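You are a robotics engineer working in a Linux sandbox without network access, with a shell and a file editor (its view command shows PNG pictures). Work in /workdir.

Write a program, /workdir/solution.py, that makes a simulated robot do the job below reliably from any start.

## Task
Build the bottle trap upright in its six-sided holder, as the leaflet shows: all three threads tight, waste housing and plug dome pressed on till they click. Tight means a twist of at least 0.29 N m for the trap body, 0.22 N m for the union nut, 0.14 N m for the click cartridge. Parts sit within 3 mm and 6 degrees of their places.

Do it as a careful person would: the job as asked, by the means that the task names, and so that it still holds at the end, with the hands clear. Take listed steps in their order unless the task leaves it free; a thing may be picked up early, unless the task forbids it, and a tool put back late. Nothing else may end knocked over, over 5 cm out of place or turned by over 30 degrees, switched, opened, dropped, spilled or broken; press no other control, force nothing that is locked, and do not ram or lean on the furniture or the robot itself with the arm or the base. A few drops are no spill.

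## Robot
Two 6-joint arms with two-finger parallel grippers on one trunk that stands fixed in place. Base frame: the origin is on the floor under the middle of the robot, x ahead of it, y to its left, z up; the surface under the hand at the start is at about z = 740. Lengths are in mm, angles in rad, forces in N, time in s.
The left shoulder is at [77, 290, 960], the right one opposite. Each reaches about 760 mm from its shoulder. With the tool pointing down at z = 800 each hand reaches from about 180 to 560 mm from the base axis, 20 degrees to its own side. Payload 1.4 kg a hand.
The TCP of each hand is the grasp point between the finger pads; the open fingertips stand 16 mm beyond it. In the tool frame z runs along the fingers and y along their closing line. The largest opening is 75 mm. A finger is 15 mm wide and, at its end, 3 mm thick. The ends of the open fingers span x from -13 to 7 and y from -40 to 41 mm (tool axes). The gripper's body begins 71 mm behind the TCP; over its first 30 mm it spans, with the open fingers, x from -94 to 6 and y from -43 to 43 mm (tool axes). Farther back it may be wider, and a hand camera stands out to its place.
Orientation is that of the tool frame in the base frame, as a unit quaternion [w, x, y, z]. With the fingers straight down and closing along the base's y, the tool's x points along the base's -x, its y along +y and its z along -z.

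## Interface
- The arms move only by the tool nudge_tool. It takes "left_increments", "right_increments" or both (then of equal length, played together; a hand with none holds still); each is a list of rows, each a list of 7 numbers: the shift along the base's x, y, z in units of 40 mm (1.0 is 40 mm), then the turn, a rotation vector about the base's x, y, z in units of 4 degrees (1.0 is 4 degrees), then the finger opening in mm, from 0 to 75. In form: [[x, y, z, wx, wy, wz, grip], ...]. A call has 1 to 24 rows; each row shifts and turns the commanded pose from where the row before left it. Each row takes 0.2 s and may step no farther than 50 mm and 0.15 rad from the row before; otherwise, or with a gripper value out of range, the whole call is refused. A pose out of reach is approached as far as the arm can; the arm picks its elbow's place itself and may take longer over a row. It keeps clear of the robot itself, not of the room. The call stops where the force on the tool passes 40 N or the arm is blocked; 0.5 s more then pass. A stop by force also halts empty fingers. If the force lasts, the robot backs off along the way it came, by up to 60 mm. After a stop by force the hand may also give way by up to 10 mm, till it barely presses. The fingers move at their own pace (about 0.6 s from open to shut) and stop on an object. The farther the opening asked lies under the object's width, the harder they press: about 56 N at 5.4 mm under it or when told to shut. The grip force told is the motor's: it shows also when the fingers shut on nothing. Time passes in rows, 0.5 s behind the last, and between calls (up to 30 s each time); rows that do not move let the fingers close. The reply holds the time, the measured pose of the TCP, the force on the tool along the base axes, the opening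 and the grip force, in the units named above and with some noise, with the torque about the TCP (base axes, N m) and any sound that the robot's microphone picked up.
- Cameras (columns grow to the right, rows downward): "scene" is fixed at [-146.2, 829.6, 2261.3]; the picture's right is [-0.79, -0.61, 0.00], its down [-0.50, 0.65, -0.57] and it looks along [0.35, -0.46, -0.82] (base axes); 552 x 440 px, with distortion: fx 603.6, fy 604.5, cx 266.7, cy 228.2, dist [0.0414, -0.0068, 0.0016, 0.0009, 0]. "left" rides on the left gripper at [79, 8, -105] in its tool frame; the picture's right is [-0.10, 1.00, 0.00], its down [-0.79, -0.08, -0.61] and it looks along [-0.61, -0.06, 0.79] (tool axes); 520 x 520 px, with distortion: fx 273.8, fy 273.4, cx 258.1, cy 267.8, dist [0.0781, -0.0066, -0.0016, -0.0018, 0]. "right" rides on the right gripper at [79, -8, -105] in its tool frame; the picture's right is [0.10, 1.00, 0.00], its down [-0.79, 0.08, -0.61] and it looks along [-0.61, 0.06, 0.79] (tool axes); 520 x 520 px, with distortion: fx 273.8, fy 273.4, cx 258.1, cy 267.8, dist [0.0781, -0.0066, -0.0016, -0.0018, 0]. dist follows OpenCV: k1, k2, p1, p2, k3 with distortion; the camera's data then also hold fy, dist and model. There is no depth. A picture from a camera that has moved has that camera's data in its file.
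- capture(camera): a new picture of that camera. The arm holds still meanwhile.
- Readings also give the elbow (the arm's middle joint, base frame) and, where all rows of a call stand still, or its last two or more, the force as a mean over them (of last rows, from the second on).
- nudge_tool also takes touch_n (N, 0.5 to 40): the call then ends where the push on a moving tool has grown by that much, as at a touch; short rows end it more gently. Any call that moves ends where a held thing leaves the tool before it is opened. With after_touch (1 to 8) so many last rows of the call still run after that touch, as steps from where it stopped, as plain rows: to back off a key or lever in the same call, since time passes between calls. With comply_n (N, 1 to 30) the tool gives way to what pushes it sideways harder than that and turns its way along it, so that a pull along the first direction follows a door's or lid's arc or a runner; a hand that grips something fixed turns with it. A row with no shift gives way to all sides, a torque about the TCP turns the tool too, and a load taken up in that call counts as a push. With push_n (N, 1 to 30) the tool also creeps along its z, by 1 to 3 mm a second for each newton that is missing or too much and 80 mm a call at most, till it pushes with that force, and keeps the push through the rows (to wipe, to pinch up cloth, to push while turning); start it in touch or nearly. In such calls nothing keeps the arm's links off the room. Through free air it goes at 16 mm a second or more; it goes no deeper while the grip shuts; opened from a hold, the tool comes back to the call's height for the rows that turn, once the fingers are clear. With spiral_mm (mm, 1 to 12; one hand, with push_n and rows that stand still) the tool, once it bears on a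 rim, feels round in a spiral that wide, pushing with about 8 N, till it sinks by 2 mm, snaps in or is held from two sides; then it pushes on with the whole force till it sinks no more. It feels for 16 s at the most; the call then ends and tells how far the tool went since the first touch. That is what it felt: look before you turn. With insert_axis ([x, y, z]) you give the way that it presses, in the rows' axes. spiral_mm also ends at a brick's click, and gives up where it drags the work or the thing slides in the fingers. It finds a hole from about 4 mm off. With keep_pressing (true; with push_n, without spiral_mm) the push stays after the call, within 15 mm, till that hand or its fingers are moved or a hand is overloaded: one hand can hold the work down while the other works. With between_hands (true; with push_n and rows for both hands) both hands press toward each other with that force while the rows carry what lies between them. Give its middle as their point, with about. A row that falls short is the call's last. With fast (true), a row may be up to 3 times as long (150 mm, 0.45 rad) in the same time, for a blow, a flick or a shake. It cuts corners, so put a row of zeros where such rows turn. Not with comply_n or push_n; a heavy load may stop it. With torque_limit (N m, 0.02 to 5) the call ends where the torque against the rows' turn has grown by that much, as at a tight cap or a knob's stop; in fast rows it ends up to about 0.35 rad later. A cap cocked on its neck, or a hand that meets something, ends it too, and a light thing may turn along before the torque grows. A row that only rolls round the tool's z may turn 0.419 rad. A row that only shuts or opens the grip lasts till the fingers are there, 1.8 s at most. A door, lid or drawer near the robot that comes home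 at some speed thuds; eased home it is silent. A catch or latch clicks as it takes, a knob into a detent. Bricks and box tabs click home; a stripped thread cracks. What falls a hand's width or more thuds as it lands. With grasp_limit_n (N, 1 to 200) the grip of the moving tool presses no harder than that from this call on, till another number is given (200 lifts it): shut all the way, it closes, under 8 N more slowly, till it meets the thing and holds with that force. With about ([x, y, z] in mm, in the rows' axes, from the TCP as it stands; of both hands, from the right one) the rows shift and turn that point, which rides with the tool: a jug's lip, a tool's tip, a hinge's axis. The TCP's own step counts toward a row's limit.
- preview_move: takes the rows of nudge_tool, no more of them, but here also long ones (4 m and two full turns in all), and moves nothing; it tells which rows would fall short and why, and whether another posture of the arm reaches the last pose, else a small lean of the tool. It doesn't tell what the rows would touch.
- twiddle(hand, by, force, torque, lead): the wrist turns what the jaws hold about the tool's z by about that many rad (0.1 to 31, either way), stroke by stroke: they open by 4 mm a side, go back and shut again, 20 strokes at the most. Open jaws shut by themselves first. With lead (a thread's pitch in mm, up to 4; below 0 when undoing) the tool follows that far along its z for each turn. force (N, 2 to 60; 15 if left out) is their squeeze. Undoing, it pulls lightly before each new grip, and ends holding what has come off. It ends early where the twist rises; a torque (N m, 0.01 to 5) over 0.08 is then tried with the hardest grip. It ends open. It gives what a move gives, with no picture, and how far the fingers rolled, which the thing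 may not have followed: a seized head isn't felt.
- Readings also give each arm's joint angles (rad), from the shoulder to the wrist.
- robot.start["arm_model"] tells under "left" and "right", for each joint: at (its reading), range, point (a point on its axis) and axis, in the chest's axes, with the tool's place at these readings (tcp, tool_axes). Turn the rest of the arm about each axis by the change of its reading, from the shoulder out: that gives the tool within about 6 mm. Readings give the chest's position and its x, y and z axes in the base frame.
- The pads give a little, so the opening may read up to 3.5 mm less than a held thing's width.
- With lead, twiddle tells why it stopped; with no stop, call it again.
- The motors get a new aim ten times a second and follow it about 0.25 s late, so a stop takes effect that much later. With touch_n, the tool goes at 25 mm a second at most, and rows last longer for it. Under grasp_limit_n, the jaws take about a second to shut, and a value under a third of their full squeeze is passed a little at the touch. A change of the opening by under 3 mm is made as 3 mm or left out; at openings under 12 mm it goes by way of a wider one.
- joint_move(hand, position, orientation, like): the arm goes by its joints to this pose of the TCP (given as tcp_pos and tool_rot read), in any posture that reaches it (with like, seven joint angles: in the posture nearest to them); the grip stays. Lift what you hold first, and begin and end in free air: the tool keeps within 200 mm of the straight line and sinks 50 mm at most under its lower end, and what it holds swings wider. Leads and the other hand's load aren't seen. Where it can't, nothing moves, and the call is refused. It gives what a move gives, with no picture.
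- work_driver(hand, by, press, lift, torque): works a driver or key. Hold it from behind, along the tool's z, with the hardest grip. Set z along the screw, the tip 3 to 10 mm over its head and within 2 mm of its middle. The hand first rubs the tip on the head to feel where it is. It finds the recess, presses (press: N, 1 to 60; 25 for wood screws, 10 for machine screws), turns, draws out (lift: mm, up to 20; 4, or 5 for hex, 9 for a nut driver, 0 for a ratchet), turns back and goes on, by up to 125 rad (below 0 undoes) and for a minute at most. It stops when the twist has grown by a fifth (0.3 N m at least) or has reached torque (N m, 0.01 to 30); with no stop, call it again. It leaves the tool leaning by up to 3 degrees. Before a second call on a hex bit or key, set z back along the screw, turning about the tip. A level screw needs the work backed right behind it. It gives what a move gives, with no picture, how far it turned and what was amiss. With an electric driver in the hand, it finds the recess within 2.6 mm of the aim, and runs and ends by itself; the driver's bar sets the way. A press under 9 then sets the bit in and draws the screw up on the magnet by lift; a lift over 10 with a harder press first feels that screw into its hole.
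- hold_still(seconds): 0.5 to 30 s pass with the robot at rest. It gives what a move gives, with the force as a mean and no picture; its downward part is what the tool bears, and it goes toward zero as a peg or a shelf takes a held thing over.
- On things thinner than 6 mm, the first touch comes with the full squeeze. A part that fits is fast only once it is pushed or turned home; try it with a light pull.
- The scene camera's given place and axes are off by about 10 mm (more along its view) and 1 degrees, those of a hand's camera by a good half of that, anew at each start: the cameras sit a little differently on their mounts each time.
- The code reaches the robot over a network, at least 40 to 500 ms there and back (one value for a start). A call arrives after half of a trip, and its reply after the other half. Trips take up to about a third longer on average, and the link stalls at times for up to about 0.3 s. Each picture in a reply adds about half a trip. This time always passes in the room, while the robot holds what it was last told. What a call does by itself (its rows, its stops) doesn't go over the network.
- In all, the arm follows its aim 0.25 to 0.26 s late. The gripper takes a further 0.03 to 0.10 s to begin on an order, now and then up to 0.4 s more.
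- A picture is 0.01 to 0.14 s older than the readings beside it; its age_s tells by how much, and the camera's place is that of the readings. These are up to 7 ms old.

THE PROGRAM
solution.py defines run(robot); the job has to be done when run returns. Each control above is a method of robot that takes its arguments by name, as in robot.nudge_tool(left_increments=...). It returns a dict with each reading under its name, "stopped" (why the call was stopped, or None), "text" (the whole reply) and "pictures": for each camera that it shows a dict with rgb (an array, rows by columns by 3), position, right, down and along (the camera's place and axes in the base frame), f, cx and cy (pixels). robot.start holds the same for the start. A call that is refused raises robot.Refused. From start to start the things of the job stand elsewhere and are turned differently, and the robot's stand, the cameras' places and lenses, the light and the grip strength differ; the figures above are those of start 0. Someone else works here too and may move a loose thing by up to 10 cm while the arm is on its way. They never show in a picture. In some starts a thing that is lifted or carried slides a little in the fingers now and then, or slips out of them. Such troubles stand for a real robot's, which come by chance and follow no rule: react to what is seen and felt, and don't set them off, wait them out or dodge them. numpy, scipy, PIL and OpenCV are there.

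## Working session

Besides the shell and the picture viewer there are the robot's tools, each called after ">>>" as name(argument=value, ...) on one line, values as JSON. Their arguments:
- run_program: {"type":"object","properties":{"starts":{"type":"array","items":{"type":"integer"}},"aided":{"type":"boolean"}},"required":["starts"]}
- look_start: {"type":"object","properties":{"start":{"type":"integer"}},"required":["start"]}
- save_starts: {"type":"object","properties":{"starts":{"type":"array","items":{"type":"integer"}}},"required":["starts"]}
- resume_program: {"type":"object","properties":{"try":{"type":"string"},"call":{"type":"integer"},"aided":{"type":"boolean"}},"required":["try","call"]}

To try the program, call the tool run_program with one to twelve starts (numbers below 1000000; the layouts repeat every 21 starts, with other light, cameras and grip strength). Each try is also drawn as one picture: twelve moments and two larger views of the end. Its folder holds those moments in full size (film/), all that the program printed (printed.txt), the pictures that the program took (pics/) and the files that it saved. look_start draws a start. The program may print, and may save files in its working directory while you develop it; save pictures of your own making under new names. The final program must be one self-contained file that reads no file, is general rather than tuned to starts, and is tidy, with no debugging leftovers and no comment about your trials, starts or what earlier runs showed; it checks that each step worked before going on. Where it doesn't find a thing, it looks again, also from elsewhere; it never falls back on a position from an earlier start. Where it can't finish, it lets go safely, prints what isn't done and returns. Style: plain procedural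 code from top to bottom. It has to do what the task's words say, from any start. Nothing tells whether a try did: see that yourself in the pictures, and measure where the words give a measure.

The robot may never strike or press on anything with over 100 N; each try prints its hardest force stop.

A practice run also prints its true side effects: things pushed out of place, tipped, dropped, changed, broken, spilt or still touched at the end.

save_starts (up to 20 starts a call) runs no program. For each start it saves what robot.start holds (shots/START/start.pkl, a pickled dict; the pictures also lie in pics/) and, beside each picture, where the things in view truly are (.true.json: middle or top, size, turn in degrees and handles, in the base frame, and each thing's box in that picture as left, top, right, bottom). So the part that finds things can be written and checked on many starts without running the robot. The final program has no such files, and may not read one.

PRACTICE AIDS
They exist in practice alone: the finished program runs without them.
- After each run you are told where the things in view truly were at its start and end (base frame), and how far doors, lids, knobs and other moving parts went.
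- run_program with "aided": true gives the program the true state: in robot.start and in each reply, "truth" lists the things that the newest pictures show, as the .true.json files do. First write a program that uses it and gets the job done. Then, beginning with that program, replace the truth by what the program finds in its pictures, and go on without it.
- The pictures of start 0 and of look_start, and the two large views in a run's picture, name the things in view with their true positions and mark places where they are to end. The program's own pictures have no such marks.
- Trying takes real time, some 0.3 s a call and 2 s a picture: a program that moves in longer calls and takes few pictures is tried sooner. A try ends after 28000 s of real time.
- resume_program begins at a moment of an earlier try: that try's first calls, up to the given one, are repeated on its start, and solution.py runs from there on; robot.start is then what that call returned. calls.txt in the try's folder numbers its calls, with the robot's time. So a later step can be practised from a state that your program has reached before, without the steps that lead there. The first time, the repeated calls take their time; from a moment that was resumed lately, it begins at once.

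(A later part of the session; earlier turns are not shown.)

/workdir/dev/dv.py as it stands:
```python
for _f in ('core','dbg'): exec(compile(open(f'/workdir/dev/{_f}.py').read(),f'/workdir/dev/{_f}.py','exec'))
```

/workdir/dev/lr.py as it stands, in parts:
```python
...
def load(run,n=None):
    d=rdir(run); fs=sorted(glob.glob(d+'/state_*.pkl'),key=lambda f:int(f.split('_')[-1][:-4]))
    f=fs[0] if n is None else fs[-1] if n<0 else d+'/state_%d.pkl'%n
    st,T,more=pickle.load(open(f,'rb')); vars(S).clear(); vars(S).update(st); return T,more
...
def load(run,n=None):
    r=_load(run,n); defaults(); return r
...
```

```bash
cd /workdir/dev; ls ../runs/049_start46/pics/*.png | sed 's/.*\///' | head -70 | tr '\n' ' '; echo; grep capture ../runs/049_start46/calls.txt | head -70 | cut -d' ' -f1 | tr '\n' ' '; echo; ls ../runs/049_start46/pics/*.png | wc -l; grep -c capture ../runs/049_start46/calls.txt; python3 -c "
import json,glob; j=json.load(open(sorted(glob.glob('/workdir/runs/049_start46/pics/*.json'))[5])); print(j.keys())"
```

```text
000_left.png 000_right.png 000_scene.png 004_scene.png 007_left.png 010_left.png 012_left.png 015_left.png 017_left.png 020_left.png 022_left.png 025_left.png 027_left.png 030_left.png 032_left.png 035_left.png 039_right.png 042_right.png 044_right.png 047_right.png 049_right.png 052_right.png 054_right.png 057_right.png 059_right.png 062_right.png 066_right.png 068_right.png 072_left.png 074_left.png 077_left.png 079_left.png 081_left.png 084_left.png 086_left.png 088_left.png 091_right.png 093_right.png 095_right.png 098_right.png 100_right.png 1012_left.png 1013_right.png 1016_left.png 1021_left.png 1028_left.png 102_right.png 1032_left.png 1033_right.png 1039_left.png 1040_right.png 1046_left.png 1047_right.png 1050_left.png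 1051_right.png 105_right.png 1077_left.png 1078_right.png 107_right.png 1081_left.png 1090_left.png 1094_left.png 1100_left.png 1105_left.png 1106_right.png 1110_left.png 1111_right.png 1113_left.png 1114_right.png 111_left.png 
4 7 9 11 13 15 17 19 21 23 25 27 29 32 34 36 38 40 42 44 46 48 50 53 55 58 60 62 64 66 68 70 72 74 76 78 80 82 84 86 88 91 100 105 109 110 114 115 133 134 137 142 143 147 151 152 156 157 163 164 166 167 169 170 177 178 181 182 184 186 
375
372
dict_keys(['position', 'right', 'down', 'along', 'f', 'cx', 'cy', 'fy', 'dist', 'model', 'age_s'])
```

```bash
cd /workdir/dev && wc -l src/*.py && cat lr.py && cat t21.py
```

```text
    91 src/10_math.py
   117 src/20_arm.py
   208 src/30_move.py
   224 src/40_see.py
    49 src/45_shapes.py
    74 src/46_parts.py
   131 src/50_fixed.py
    56 src/55_world.py
   136 src/60_cal.py
    34 src/65_survey.py
   149 src/66_find.py
   168 src/70_grasp.py
   173 src/75_handle.py
    41 src/80_press.py
   112 src/85_screw.py
   323 src/90_steps.py
  2086 total
exec(open('dv.py').read())
import glob, json, time
SHORT={'trap cup':'cup','cup seal':'seal','trap body':'body','dip tube':'tube','cone washer':'washer','union nut':'nut','waste housing':'housing','basin gasket':'gasket','waste strainer':'strainer','click cartridge':'cartridge','plug dome':'dome'}
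H={**{k:(520,100,0) for k in (2,4,9,10,11,14,15,19)},7:(520,50,0),**{k:(520,0,0) for k in (0,1,12,17)},6:(520,-50,0),8:(520,-100,0),18:(520,-100,0),5:(520,-300,0),13:(570,-150,0),**{k:(514.2,-228.6,-45) for k in (3,16,20)}}
def rdir(run): return glob.glob(f'/workdir/runs/{run}')[0]
def load(run,n=None):
    d=rdir(run); fs=sorted(glob.glob(d+'/state_*.pkl'),key=lambda f:int(f.split('_')[-1][:-4]))
    f=fs[0] if n is None else fs[-1] if n<0 else d+'/state_%d.pkl'%n
    st,T,more=pickle.load(open(f,'rb')); vars(S).clear(); vars(S).update(st); return T,more
def pics(run,lo=1,hi=99999,gap=75.):
    views=[]; S.gap={h:gap for h in SIDE}
    for f in sorted(glob.glob(rdir(run)+'/pics/*.png'),key=lambda f:int(f.split('/')[-1].split('_')[0])):
        k=int(f.split('/')[-1].split('_')[0]); cam=f[:-4].split('_')[-1]
        if lo<=k<=hi and cam in SIDE:
            j=json.load(open(f[:-4]+'.json')); j['rgb']=cv2.imread(f)[...,::-1].copy(); views.append(make_view(j,cam)); views[-1].k=k
    return views
def recal():
    S.errors={h:ERROR_USUAL.copy() for h in SIDE}; S.world*=0
    for _ in range(6): update_errors()
def show_fit(views,name,pose,r=50):
    c=centre_of(name,pose); ims=[]
    for v in views:
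        im=crop_draw(v,c,r,[trace(v,part_outline(name),pose)[0]],size=330); cv2.putText(im,'%d %s'%(v.k,v.hand[0]),(3,14),0,.5,(255,255,0),1); ims.append(im)
    return ims
def defaults():
    for k,v in dict(motor={},trail={h:0. for h in SIDE},tried=[]).items():
        if not hasattr(S,k): setattr(S,k,v)
_load=load
def load(run,n=None):
    r=_load(run,n); defaults(); return r
def replay(run,start,hi=119):
    """redo the calibration from a run's pictures"""
    st=load_start(start); begin(FakeRobot(st))
    f=sorted(glob.glob(rdir(run)+'/pics/*scene.png'))[-1]; j=json.load(open(f[:-4]+'.json')); j['rgb']=cv2.imread(f)[...,::-1].copy()
    find_workplace([make_view(j)]); V=pics(run,3,hi)
    for h in SIDE: measure_mount([v for v in V if v.hand==h][:6])
    for v in V: locate_view(v); learn_from(v)
    for v in V: locate_view(v)
    return V
exec(open('lr.py').read())
import re,sys
np.set_printoptions(suppress=True,linewidth=200,precision=1)
ims=[]
for run in sys.argv[1:]:
    L=open(rdir(run)+'/log.txt').read().split('\n'); st=None
    for i,l in enumerate(L):
        w=l.split()
        if len(w)>3 and w[1]=='=====' and w[2] in('check_seat','flatten_ring'): st=int(w[0])
        if len(w)>3 and w[1]=='SEAT' and w[2] in('seal','gasket') and (w[0]!=str(st+2) or 'check_seat' not in L[i-4] or run<'048'):
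            n=int(w[0]); load(run,st); V=pics(run,n-1,n,14.)
            if not V: continue
            if len(V)==2 and V[0].hand==V[1].hand: V=V[1:]
            S.watcher=V[1].hand if len(V)>1 else None; S.read[V[0].hand]=V[0].read
            Q=list(V); look=lambda h: Q.pop(0)
            t=time.time(); f=see_seated(w[2],V[0].hand)
            print(run[-2:],n,w[2],len(V),'old',w[3],'new %.2f(%.2f)/%d'%(f.support,f.least,f.count),f.miss,'lean %.1f'%(norm(f.lean)/DEG),re.search(r'tilt.*',L[i-1]).group(0),'%.1fs'%(time.time()-t))
```

```bash
cd /workdir/dev && cat src/90_steps.py
```

```text
# ---------------------------------------------------------------- the steps of the job

def loose_parts():
    return [name for name in PARTS if name not in S.built and name not in [held.name for held in S.hold.values()]]


def survey():
    """Learns the arms' errors and where everything is."""
    for hand in SIDE:
        park(hand)
    if not any(find_workplace([look("scene")]) > 0.4 for _ in range(3)):
        raise Trouble("the holder isn't to be seen")
    views = []
    for hand in SIDE:
        views += calibrate(hand)
        park(hand)
    views += look_round()
    for view in views:
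        locate_view(view)
    find_leaflet(views)
    missing = find_parts(views, list(PARTS))
    if missing:
        views += look_round(views)
        missing = find_parts(views, missing)
        find_parts(views, missing, fallen=True)
    S.unseen, S.lost_at = False, S.fixed["holder"][0]


def rise_clear(hand):
    """Draws a hand back and up from the table."""
    for _ in range(4):
        pose = backed(aim(hand), 40)
        if aim(hand)[0][2] < TABLE + 130 and slack(hand, pose, JOINT_LOW[2]) > 0.02:
            go_straight(hand, pose)


def find_again(name, near, fallen=False):
    """Looks for a part that isn't where it was: close by, then farther round, then on all the table."""
    S.places.pop(name, None)
    for hand in SIDE:
        rise_clear(hand)
    S.unseen, S.lost_at, views = True, np.array([*near[:2], TABLE]), []
    for spots in ([S.lost_at] * 2, [S.lost_at + 110 * level(a) for a in np.arange(4) * np.pi / 2]):
        for spot in spots:
            views.append(view_of(spot, 300, views))
        if not find_parts(views, [name], fallen):
            break
    else:
        views += look_round(views)
        if name in find_parts(views, loose_parts(), fallen=True):
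            raise Trouble(f"the {name} isn't to be found")
    S.unseen = False


def lift(hand):
    """Lifts the held part off the table, or clear of the tower."""
    foot = place(here(hand), S.hold[hand].pose[0])
    top = max(pose[0][2] + top_of(name) for name, pose in tower())
    shift_by(hand, (15 + max(top - foot[2], 0) * (norm((foot - S.fixed["holder"][0])[:2]) < 20)) * UP, 8)


def take(name, hand, way):
    """Picks a resting part up; tells whether that worked, and else notes where the part now is."""
    hold, (width, _, aside) = grasp(name, *way), PARTS[name].grips[way[0]]
    park(OTHER[hand])
    S.grip[hand], S.watcher = opening_for(name, way[0]), None
    S.tried.append(compose(grounded(name, S.places[name]), hold))
    travel(hand, backed(S.tried[-1]))
    for within in (14, 4, 4, 4):
        before = S.places[name]
        fit = see_resting(look(hand), name, before, within)
        if fit.support < (0.3 if within > 4 else 0.15):
            find_again(name, centre_of(name, before))
            return False
        S.places[name], goal = fit.pose, compose(fit.pose, hold)
        if within > 4:
            balls, nearest = hand_balls(hand, S.grip[hand]), surroundings(obstacles([name]))
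            if not merit(hand, compose(grounded(name, fit.pose), hold), balls, nearest, 4.5, 0.5):
                return False
            go_straight(hand, backed(goal, 30))
            go_straight(hand, goal, 10)
        settle(hand, goal)
        if norm(here(hand)[0] - goal[0]) > 6:
            go_straight(hand, backed(here(hand)))
            return False
        if within == 4 and norm(fit.pose[0] - before[0]) < 2:
            break
    seen = compose(invert(here(hand)), fit.pose)[0]
    set_grip(hand, 0, grasp_limit_n=12 if aside else PARTS[name].squeeze)
    if not max(width - 5, 1.2) < S.gap[hand] < width + 4:
        let_loose(hand, opening_for(name, way[0]))
        return False
    at, R = invert(hold if aside else grasp(name, *way[:3]))
    S.hold[hand] = SimpleNamespace(name=name, way=way, width=min(width, S.gap[hand]), rest=S.places.pop(name), pose=(np.array([seen[0], at[1], seen[2]]), R))
    lift(hand)
    go_straight(hand, backed(aim(hand), 40))
    view = look(hand)
    fit = see_held(view, name)
    if fit.support > 0.33 and not way[3]:
        S.hold[hand].pose = compose(invert(view.tool), fit.pose)
    return True


def let_go(hand, pose, strained=True):
    """Opens the fingers on a part that will rest at a pose, and draws them back."""
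    held = S.hold.pop(hand)
    S.places[held.name] = pose
    let_loose(hand, 14 if by_wall(held.name) else opening_for(held.name, held.way[0]), strained)


def put_down(hand, pose):
    """Sets the held part down on the table."""
    name = S.hold[hand].name
    at, R = compose(pose, invert(S.hold[hand].pose))
    park(OTHER[hand])
    travel(hand, (at + 40 * UP, R))
    start = at + 10 * UP, R
    go_straight(hand, start, 8)
    settle(hand, start)
    lower(hand, start, UP, 14, 8)
    let_go(hand, pose)
    fit = see_resting(look(hand), name, pose, 20)
    if fit.support > 0.33:
        S.places[name] = fit.pose


def shift_part(name):
    """Puts a part where there is room to take it well; tells whether that worked."""
    options = pick_options(name)
    plan = plan_move(name, options) if options else (0,)
    if not plan[0]:
        raise Trouble(f"the {name} is out of reach")
    _, hand, way, pose = plan
    if take(name, hand, way):
        put_down(hand, pose)
        return True
    return False


def fetch(name):
    """Takes a part in such a way that it can be put in its place; gives the hand and the part's turn there."""
    shifts = 0
    for _ in range(8):
        worth, *plan = plan_direct(name, pick_options(name))
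        if worth <= (0.3, 0.1, 0.0)[min(shifts, 2)]:
            shifts += shift_part(name)
        elif take(name, *plan[:2]):
            return plan[0], plan[2]
    raise Trouble(f"the {name} can't be picked up")


def put_in(name, hand, yaw):
    """Brings the held part over the one that it goes on and lowers it till it rests there; a ring stays just above, to be dropped."""
    part = PARTS[name]
    top = top_of(part.mate) + (PARTS[part.mate].seat if part.mate in PARTS else 0)
    above, depth = max(rise(name), top - part.seat) + 20, top - part.seat - part.let_go
    at, R = compose(seat_pose(name, yaw, above), invert(S.hold[hand].pose))
    travel(hand, (at + 14 * UP, R))
    go_straight(hand, (at, R), 5)
    down = at - (above - part.let_go) * UP, R
    watch(OTHER[hand], place(S.fixed["holder"], top * UP), [(at, R), down, backed(down)])
    if depth < 0:
        line_up(name, hand, yaw, -depth, 0.8, 6)
        return
    for trial in range(7):
        (at, R), axis = line_up(name, hand, yaw, 7, 0.8, 4)
        start = at + 2 * axis + 0.9 * (trial > 1) * level(2.4 * trial), R
        steer(hand, start, 3)
        settle(hand, start)
        if lower(hand, start, axis, depth + 2, 2 + part.free) > depth - 1:
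            return
        steer(hand, (start[0] + 8 * axis, R))
    raise Trouble(f"the {name} doesn't go on the {part.mate}")


def see_seated(name, hand):
    """Measures a part in the tower: the fit, with how far it is off its place and how it leans. A ring may be wedged or hang on the rim."""
    part, pose = PARTS[name], S.places[name]
    guesses, anchor = [pose], part.height / 2
    views, _ = look_at_tower(hand, [(name, pose)])
    if by_wall(name):
        views, hang = [stencil(view, PATCHES[name][0]) for view in views], rise(name)
        guesses += [(pose[0] + hang / 2 * UP + aside * low, turn(np.cross(UP, low) * steep * hang / part.radius) @ pose[1])
                    for low in map(level, np.arange(12) * np.pi / 6) for aside, steep in ((1, 0.4), (5, 0.85))]
    fit = see_in_tower(views, name, guesses, anchor, [], upright_spread(name, *((1.5, 3) if by_wall(name) else (3, 2))))
    fit.miss, fit.lean = fit.point - place(seat_pose(name), anchor * UP), fit.pose[1][:, 2] * [1, 1, 0]
    return fit


def press_ring(name, hand, low):
    """Presses a ring down with the open fingers, one on its high side and one on its low side."""
    part, choices = PARTS[name], []
    opening, seated = 2 * part.grips[0][2] - 2.4, seat_pose(name)[0] + part.height * UP
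    nearest, balls = surroundings(obstacles([name, part.mate])), hand_balls(hand, opening)
    for aside in np.arange(0, 360, 10) * DEG:
        for tilt in (12, 22, 30, 43, 56):
            R = tool(bearing(low) + aside, tilt * DEG)
            pose = seated - R @ (FINGER[3] * [1, 0, 1]), R
            choices.append((merit(hand, pose, balls, nearest, elbow=BENT_ELBOW) * (0.1 + np.sin(aside) ** 2) * np.cos(tilt * DEG), pose))
    worth, (at, R) = max(choices, key=lambda choice: choice[0])
    if worth:
        S.grip[hand], depth = opening, rise(name) + 3
        start = at + depth * UP + close_in(hand, (at + depth * UP, R), [(name, S.places[name])]), R
        lower(hand, start, UP, depth, 4)
        steer(hand, start)
        go_straight(hand, backed(aim(hand)), 10)


def flatten_ring(name, hand):
    """Presses a ring down till it clearly lies flat."""
    for trial in range(3):
        fit = see_seated(name, hand)
        askew = norm(fit.lean) > 3 * DEG
        if not askew and fit.support > (0.35 if trial else 0.58):
            break
        press_ring(name, hand, fit.lean if askew else aim(hand)[1][:, 1])


def check_seat(name, hand, above=0.0):
    """Tells whether a part sits at most so far over its place, looking again from elsewhere if it doesn't seem to; gives the best fit too."""
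    fits, play = [], 3 if by_wall(name) else 1
    for trial in range(4):
        if trial:
            hand = S.watcher or hand
            watch(OTHER[hand], centre_of(name, S.places[name]), [aim(hand)])
        fits.append(see_seated(name, hand))
        fit = fits[-1]
        if fit.support > 0.25 and fit.miss[2] < above + 2.7 * play and norm(fit.miss[:2]) < 5 and norm(fit.lean) < 6 * DEG * play:
            return True, fit
    return False, max(fits, key=lambda fit: fit.support)


def make_way():
    """Moves the later parts that can't stay where they are."""
    for name in loose_parts()[1:]:
        for _ in range(4):
            if not in_the_way(name) or shift_part(name):
                break


def build_in(name):
    """Puts a part in its place, and presses it home if it is to click."""
    make_way()
    hand, yaw = fetch(name)
    put_in(name, hand, yaw)
    if name in CLICKS and not any(press(hand, most) for most in (28, 34)):
        raise Trouble(f"the {name} doesn't click")
    above = PARTS[name].let_go * (name in THREADS)
    let_go(hand, seat_pose(name, yaw, above), not by_wall(name))
    S.built.append(name)
    if by_wall(name):
        flatten_ring(name, hand)
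    sits, fit = check_seat(name, hand, above)
    if not sits:
        S.built.remove(name)
        S.places[name], S.lost_at = fit.pose, S.fixed["holder"][0]
        if fit.support < 0.35:
            del S.places[name]
        raise Trouble(f"the {name} doesn't sit in its place")


def tighten(name):
    """Screws a part tight with the nearer hand."""
    near = min(SIDE, key=lambda hand: norm(S.fixed["holder"][0] - shoulder(hand)))
    S.watcher = None
    park(OTHER[near])
    if name == "cartridge":
        park(near)
        brace(OTHER[near])
    screw(name, near)
    free_hands()
    S.places[name] = seat_pose(name)[0], S.places[name][1]
    if not check_seat(name, near)[0]:
        raise Trouble(f"the {name} isn't screwed home")


def free_hands():
    """Puts back what the hands carry, and lets go of what they grip."""
    for hand in SIDE:
        if hand in S.hold:
            S.command[hand] = S.read[hand]
            lift(hand)
            put_down(hand, S.hold[hand].rest)
        elif not S.grip[hand]:
            let_loose(hand, 70)


def persist(step, name, tries):
    """Does a step; where it goes wrong, frees the hands, finds what is lost and begins it again."""
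    for left in range(tries)[::-1]:
        try:
            free_hands()
            for lost in loose_parts():
                if lost not in S.places:
                    find_again(lost, S.lost_at, fallen=True)
            return step(name)
        except (Trouble, S.robot.Refused) as trouble:
            S.command = dict(S.read)
            if not left:
                raise
            print(f"{trouble}: trying again")


def run(robot):
    begin(robot)
    to_do = list(PARTS)
    try:
        survey()
        for name in PARTS:
            persist(build_in, name, 5)
            if name in THREADS:
                persist(tighten, name, 2)
            to_do.remove(name)
    except (Trouble, robot.Refused) as trouble:
        print(f"Stopped, as {trouble}. Not done: {', '.join(to_do)}")
    try:
        free_hands()
        for hand in SIDE:
            park(hand)
    except (Trouble, robot.Refused) as trouble:
        print(f"The hands aren't put away, as {trouble}")
    if not to_do:
        print("The trap is built.")
```

```bash
cd /workdir/dev && cat src/00* 2>/dev/null; cat src/10_math.py src/20_arm.py src/30_move.py
```

```text
"""Builds the bottle trap in its holder, step by step as the leaflet shows.

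Lengths are in mm, angles in rad. A pose is a pair (place, rotation matrix) in the base frame.
"""
from types import SimpleNamespace

import cv2
import numpy as np
from scipy.spatial.distance import cdist
from scipy.spatial.transform import Rotation

TABLE = 740.0
SIDE = {"left": 1.0, "right": -1.0}
OTHER = {"left": "right", "right": "left"}
UP = np.array([0.0, 0.0, 1.0])
DOWN = np.diag([-1.0, 1.0, -1.0])
DEG = np.pi / 180

S = SimpleNamespace()  # what the program knows about the robot and the table


class Trouble(Exception):
    """A step did not work out."""


# ---------------------------------------------------------------- geometry

def rx(a):
    c, s = np.cos(a), np.sin(a)
    return np.array([[1, 0, 0], [0, c, -s], [0, s, c]])


def ry(a):
    c, s = np.cos(a), np.sin(a)
    return np.array([[c, 0, s], [0, 1, 0], [-s, 0, c]])


def rz(a):
    c, s = np.cos(a), np.sin(a)
    return np.array([[c, -s, 0], [s, c, 0], [0, 0, 1]])


def turn(vector):
    return cv2.Rodrigues(np.asarray(vector, float))[0]


def turn_vector(R):
    return Rotation.from_matrix(R).as_rotvec()


def norm(v):
    return np.linalg.norm(v, axis=-1)


def unit(v):
    return v / np.maximum(norm(v), 1e-9)[..., None]


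def wrap(a, period=2 * np.pi):
    return (a + period / 2) % period - period / 2


def bearing(v):
    return np.arctan2(v[1], v[0])


def level(a):
    return np.array([np.cos(a), np.sin(a), 0.0])


def swing(a, b):
    """The shortest turn that takes direction a to direction b."""
    axis = np.cross(a, b)
    return turn(unit(axis) * np.arctan2(norm(axis), a @ b))


def compose(a, b):
    return a[0] + a[1] @ b[0], a[1] @ b[1]


def invert(a):
    return -a[1].T @ a[0], a[1].T


def place(pose, points):
    return np.asarray(points, float) @ pose[1].T + pose[0]


def tool(heading, tilt):
    """Fingers closing level, leaning from straight down toward the heading."""
    return rz(heading) @ ry(-tilt) @ DOWN
# ---------------------------------------------------------------- the arms

JOINT_LOW = np.array([-2.58, -1.53, 0.36, -1.535, 0.035, -2.059])
JOINT_HIGH = np.array([2.58, 2.05, 3.05, 1.535, 3.106, 2.059])
BACKLASH = 0.085 * DEG  # to either side, in the first joint
BENT_ELBOW = 0.75  # with a straighter elbow the readings can't be trusted
UPPER_ARM, FOREARM, FOREARM_BEND = 264.0, 252.24, 0.2402
WRIST_TO_TCP = np.array([44.0, 0.0, 166.3])
# An arm's errors: joint offsets, give under weight, play of the wrist joints, the camera's mount, the arm's foot.
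OFFSETS, GIVE, PLAY, MOUNT, FOOT = slice(0, 6), slice(6, 11), slice(11, 14), slice(14, 20), slice(20, 25)
ERROR_USUAL = np.r_[[0] * 6, 0.04, 0.05, 0.3, 0.5, 0.27, 0.1, 0.1, 0.25, [0] * 11] * DEG
ERROR_SPREAD = np.r_[np.array([0.6, 0.6, 0.6, 3, 3, 3, 0.06, 0.1, 0.25, 0.5, 0.3, 0.07, 0.07, 0.15]) * DEG,
                     5.5, 3.5, 5.5, [0.35 * DEG] * 3, 20, 10, 10, 0.3 * DEG, 0.3 * DEG]


def shoulder(hand):
    return np.array([60.0, 300.0 * SIDE[hand], 960.0])


def links(hand, q):
    """The places of shoulder, elbow, forearm's end and wrist, and the tool's pose."""
    s = SIDE[hand]
    column = rz(-s * q[0])
    upper = column @ ry(q[1])
    fore = upper @ ry(q[2] - np.pi / 2)
    wrist = fore @ ry(q[3] - np.pi / 2)
    R = wrist @ rx(s * (q[4] - np.pi / 2)) @ rz(s * q[5]) @ DOWN
    steps = [shoulder(hand) + 20 * column[:, 0], UPPER_ARM * upper[:, 2], fore @ [245, 0, 60], -74 * wrist[:, 2]]
    points = np.cumsum(steps, 0)
    return points, (points[3] + R @ WRIST_TO_TCP, R)


def forward(hand, q):
    return links(hand, q)[1]


def inverse(hand, pose, loose=False):
    """The joint angles for a tool pose; None beyond the arm's length, unless loose."""
    s = SIDE[hand]
    wrist = pose[0] - pose[1] @ WRIST_TO_TCP - shoulder(hand)
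    column = bearing(wrist)
    M = rz(-column) @ pose[1] @ DOWN
    pitch = np.arctan2(M[0, 2], M[2, 2])
    x = np.hypot(wrist[0], wrist[1]) - 20 + 74 * np.sin(pitch)
    z = wrist[2] + 74 * np.cos(pitch)
    c = (x * x + z * z - UPPER_ARM ** 2 - FOREARM ** 2) / (2 * UPPER_ARM * FOREARM)
    if abs(c) > 1 and not loose:
        return None
    bend = np.arccos(np.clip(c, -1, 1))
    q1 = np.arctan2(x, z) - np.arctan2(FOREARM * np.sin(bend), UPPER_ARM + FOREARM * np.cos(bend))
    q2 = bend + FOREARM_BEND
    return np.array([-s * column, q1, q2, pitch - q1 - q2 + np.pi,
                     np.pi / 2 - s * np.arcsin(np.clip(M[1, 2], -1, 1)), s * np.arctan2(M[1, 0], M[1, 1])])


def weight_torques(hand, q):
    """Roughly what the arm's own weight puts on its joints, in N m."""
    s = SIDE[hand]
    points, pose = links(hand, q)
    across = rz(-s * q[0])[:, 1]
    masses = [(1.47, (points[0] + points[1]) / 2), (0.98, (points[1] + points[2]) / 2),
              (0.47, (points[2] + points[3]) / 2), (0.40, points[3]), (0.75, place(pose, [-36, 0, -100]))]
    axes = [across, across, across, s * unit(np.cross(across, -pose[1][:, 2])), -s * pose[1][:, 2]]
    pivots = [points[0], points[1], points[2], points[3], points[3]]
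    torques = [0.0]
    for k, (axis, pivot) in enumerate(zip(axes, pivots)):
        lever = sum(m * (at - pivot) for m, at in masses[k:])
        torques.append(0.00981 * (lever[0] * axis[1] - lever[1] * axis[0]))
    return np.array(torques)


def joint_errors(torques, errors):
    play = np.r_[0, 0, 0, errors[PLAY]] * np.tanh(torques / 0.05)
    return errors[OFFSETS] + np.r_[0, errors[GIVE]] * torques + play


def foot_error(hand, errors):
    R = turn([*errors[FOOT][3:], 0])
    return errors[FOOT][:3] + shoulder(hand) - R @ shoulder(hand), R


def real_pose(hand, q, errors, torques=None):
    """Where the tool really is when the motors read these angles."""
    torques = weight_torques(hand, q) if torques is None else torques
    return compose(foot_error(hand, errors), forward(hand, q + joint_errors(torques, errors)))


def true_pose(hand, read):
    return real_pose(hand, inverse(hand, read, loose=True), S.errors[hand])


def motor_joints(hand, pose):
    """The motor angles that really put the tool at this pose."""
    errors = S.errors[hand]
    real = inverse(hand, compose(invert(foot_error(hand, errors)), pose), loose=True)
    q = real - errors[OFFSETS]
    for _ in range(2):
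        q = real - joint_errors(weight_torques(hand, q), errors)
    return q


def slack(hand, pose, elbow=BENT_ELBOW):
    """How far the nearest joint is from its limit at this pose; negative out of reach."""
    real = inverse(hand, pose)
    q = None if real is None else inverse(hand, (pose[0] - S.errors[hand][FOOT][:3], pose[1]))
    if q is None:
        return -1.0
    q = q - S.errors[hand][OFFSETS]
    return min((q - JOINT_LOW).min(), (JOINT_HIGH - q).min(), real[2] - elbow)


def mount(hand, errors=None):
    """The hand camera's pose in the tool frame, as built or with an arm's errors."""
    s = SIDE[hand]
    at = np.array([79.2, 7.75 * s, -104.8])
    R = turn([-0.4966, -0.5473, 1.6019] if s > 0 else [-0.5334, -0.4838, 1.4153])
    return (at, R) if errors is None else (at + errors[MOUNT][:3], turn(errors[MOUNT][3:]) @ R)
# ---------------------------------------------------------------- keeping clear of things

# Balls (x, y, z, radius) that cover a shut finger and the rest of the hand, in the tool frame.
FINGER_BALLS = np.array([[4.5, 1.5, 13.5, 2], [-3, 1.5, 13.5, 2], [4, 2.3, 6, 2.6], [-10, 2, 6, 2.4], [4, 2.8, -3, 3], [-18, 2.8, -3, 3],
                         [3, 4, -12, 4], [-11, 4, -12, 4], [-25, 4, -12, 4], [1, 7, -26, 7], [-17, 7, -26, 7], [-36, 7, -26, 7],
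                         [-2, 11, -42, 10], [-26, 11, -42, 10], [-46, 10, -30, 10], [-60, 13, -40, 15],
                         [-5, 13, -60, 13], [-36, 13, -60, 13], [-62, 13, -60, 13], [-82, 13, -66, 16]])
HAND_BALLS = np.array([[x, y, -82, 16] for x in (-9, -44, -80) for y in (-30, 0, 30)]
                      + [[-44, 0, -115, 36], [-44, 0, -160, 38], [-44, 0, -200, 40], [-90, 0, -190, 38]]
                      + [[10, 0, -122, 10], [35, 0, -120, 10], [60, 0, -117, 10]])


def hand_balls(hand, gap):
    cameras = [[*(lens - 12 * axes[:, 2]), 15] for lens, axes in (mount(hand), mount(hand, S.errors[hand]))]
    return np.vstack([(FINGER_BALLS + [0, gap / 2, 0, 0]) * [1, side, 1, 1] for side in (1, -1)] + [HAND_BALLS, cameras])


def arm_balls(hand, pose, balls):
    """Balls that ride with the tool, put into the base frame, and those of the forearm."""
    joints = links(hand, inverse(hand, pose, loose=True))[0]
    forearm = np.c_[np.linspace(joints[1], joints[2], 5), [40] * 5]
    return np.vstack([np.c_[place(pose, balls[:, :3]), balls[:, 3]], forearm])


def surroundings(blocks, table=True):
    """A function that tells how near some balls come to the table or to blocks (pose, half size, rounded or not)."""
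    middles, axes = np.array([b[0][0] for b in blocks], float), np.array([b[0][1] for b in blocks])
    halves, rounded = np.array([b[1] for b in blocks], float), np.array([b[2] for b in blocks])

    def nearest(balls):
        out = np.abs((balls[:, :3] - middles[:, None]) @ axes)
        out[rounded, :, 0], out[rounded, :, 1] = norm(out[rounded, :, :2]), 0
        out -= halves[:, None]
        distance = (norm(np.maximum(out, 0)) + np.minimum(out.max(-1), 0)).min(0)
        return ((np.minimum(distance, balls[:, 2] - TABLE) if table else distance) - balls[:, 3]).min()
    return nearest


def apart(balls, others):
    return (cdist(balls[:, :3], others[:, :3]) - others[:, 3] - balls[:, 3:]).min()


def room_for(hand):
    """A function that tells how near the arm, with what it holds, comes to anything at a pose of its tool."""
    other = OTHER[hand]
    its_balls = arm_balls(other, aim(other), hand_balls(other, S.grip[other]))
    own = hand_balls(hand, S.gap[hand])
    if hand in S.hold:
        own = np.vstack([own, part_balls(S.hold[hand].name, S.hold[hand].pose)])
    nearest = surroundings(obstacles())

    def room(pose):
        balls = arm_balls(hand, pose, own)
        return min(nearest(balls), apart(balls, its_balls) - 15)
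    return room


# ---------------------------------------------------------------- moving

def read_pose(reply, hand):
    w, x, y, z = reply[hand + "_tool_rot"]
    return np.array(reply[hand + "_tcp_pos"], float), Rotation.from_quat([x, y, z, w]).as_matrix()


def with_backlash(hand, read):
    """A read pose, turned by what the first joint's link trails its motor."""
    R = rz(S.trail[hand])
    return shoulder(hand) + R @ (read[0] - shoulder(hand)), R @ read[1]


def note(reply):
    S.reply = reply
    for hand in SIDE:
        read = read_pose(reply, hand)
        motor = bearing(place(read, -WRIST_TO_TCP) - shoulder(hand))
        S.trail[hand] = np.clip(S.trail[hand] + S.motor.get(hand, motor) - motor, -BACKLASH, BACKLASH)
        S.motor[hand], S.read[hand], S.gap[hand] = motor, with_backlash(hand, read), reply[hand + "_finger_gap"]
    return reply


def here(hand):
    return true_pose(hand, S.read[hand])


def aim(hand):
    return true_pose(hand, S.command[hand])


def send(hand, path, **options):
    """Plays a path of motor poses with the grip that is set; gives the last reply."""
    for first in range(0, len(path), 24):
        rows = []
        for pose in path[first:first + 24]:
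            before = S.command[hand]
            rows.append([*((pose[0] - before[0]) / 40), *(turn_vector(pose[1] @ before[1].T) / (4 * DEG)), S.grip[hand]])
            S.command[hand] = pose
        reply = note(S.robot.nudge_tool(**{hand + "_increments": np.array(rows).tolist()}, **options))
        ended = reply["stopped"] or "out of reach" in reply["text"]
        if ended:
            S.command[hand] = S.read[hand]
        if hand in S.hold and (S.gap[hand] < 0.3 * S.hold[hand].width or "left the tool" in reply["text"]):
            S.lost_at, S.grip[hand] = here(hand)[0], 75.0
            raise Trouble(f"the {S.hold.pop(hand).name} slipped out of the fingers")
        if "other arm" in reply["text"] and S.watcher == OTHER[hand]:
            park(S.watcher, False)
            return send(hand, line_steps(S.command[hand], path[-1], 5), **options)
        if ended:
            break
    return reply


def joint_steps(hand, start, goal, step=35.0):
    """Motor angles along the way from one posture to another, a row apart."""
    probe = [forward(hand, start + (goal - start) * u) for u in np.linspace(0, 1, 7)]
    length = 6 * max(max(norm(b[0] - a[0]) / step, norm(turn_vector(b[1] @ a[1].T)) / 0.125)
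                     for a, b in zip(probe, probe[1:]))
    return np.linspace(start, goal, int(length) + 2)[1:]


def line_steps(start, goal, step):
    """Poses along the straight way from one pose to another."""
    shift, turning = goal[0] - start[0], turn_vector(goal[1] @ start[1].T)
    rows = int(max(norm(shift) / step, norm(turning) / 0.1)) + 1
    return [(start[0] + shift * k / rows, turn(turning * k / rows) @ start[1]) for k in range(1, rows + 1)]


def follow(hand, poses, **options):
    return send(hand, [forward(hand, motor_joints(hand, pose)) for pose in poses], **options)


def go_straight(hand, pose, step=15.0, **options):
    return follow(hand, line_steps(aim(hand), pose, step), **options)


def shift_by(hand, shift, step=15.0, **options):
    at, R = aim(hand)
    return go_straight(hand, (at + shift, R), step, **options)


def set_grip(hand, opening, **options):
    S.grip[hand] = float(np.clip(opening, 0, 75))
    return send(hand, [S.command[hand]], **options)


def find_way(hand, start, goal):
    """Postures that lead from one to another clear of everything, or None. Trees of ways grow from both ends till they meet."""
    room_at = room_for(hand)

    def room(q):
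        return room_at(real_pose(hand, q, S.errors[hand]))

    def free(a, b):
        return all(room(q) + 2 > min(25, *(there + 0.3 * norm(forward(hand, q)[0] - at) for there, at in ends))
                   for q in joint_steps(hand, a, b, 20)[::-1])

    def nearest(ways, q):
        return min(ways, key=lambda way: norm((way[-1] - q) * [2, 2, 1.5, 1, 1, 0.7]))

    def cut_short(way):
        ahead = next(k for k in range(len(way) - 1, 0, -1) if k == 1 or free(way[0], way[k]))
        return [way[ahead]] + (cut_short(way[ahead:]) if ahead < len(way) - 1 else [])

    ends = [(room(q), forward(hand, q)[0]) for q in (start, goal)]
    if ends[1][0] < 0:
        return None
    if free(start, goal):
        return [goal]
    random, trees = np.random.default_rng(len(S.tried)), ([[start]], [[goal]])
    for k in range(900):
        spread = random.uniform(0.1, 0.4 + k / 400)
        toward = start + random.random() * (goal - start) + spread * (0.6 * random.normal(size=6) + [0, -0.8, 0, 0, 0, 0])
        way = nearest(trees[k % 2], toward)
        stop = np.clip(way[-1] + (toward - way[-1]) * random.uniform(0.2, 1), JOINT_LOW + 0.1, JOINT_HIGH - 0.1)
        if free(way[-1], stop):
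            trees[k % 2].append(way + [stop])
            first, last = nearest(trees[0], stop), nearest(trees[1], stop)
            if free(first[-1], last[-1]):
                return cut_short(first + last[::-1])
    return None


def travel(hand, pose, make_room=True):
    """Takes the hand to a pose by a way that is clear; the other hand makes room if it has to."""
    for _ in range(3):
        q = inverse(hand, S.command[hand], loose=True)
        way = find_way(hand, q, motor_joints(hand, pose))
        if way is None and make_room:
            park(OTHER[hand], False)
            way = find_way(hand, q, motor_joints(hand, pose))
        if way is None:
            raise Trouble(f"no clear way for the {hand} hand")
        path = [forward(hand, step) for a, b in zip([q, *way], way) for step in joint_steps(hand, a, b)]
        if send(hand, path)["stopped"]:
            break
        miss = norm(here(hand)[0] - pose[0])
        if miss > 4.5:
            S.command[hand] = S.read[hand]
        if miss < 30:
            return go_straight(hand, pose) if miss > 4.5 else S.reply
    raise Trouble(f"the {hand} hand was stopped on its way")


def park(hand, make_room=True):
    pose = np.array([215, 470 * SIDE[hand], 1010.0]), tool(0.8 * SIDE[hand], 0.3)
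    if S.watcher == hand:
        S.watcher = None
    if norm(aim(hand)[0] - pose[0]) > 25:
        travel(hand, pose, make_room)
```

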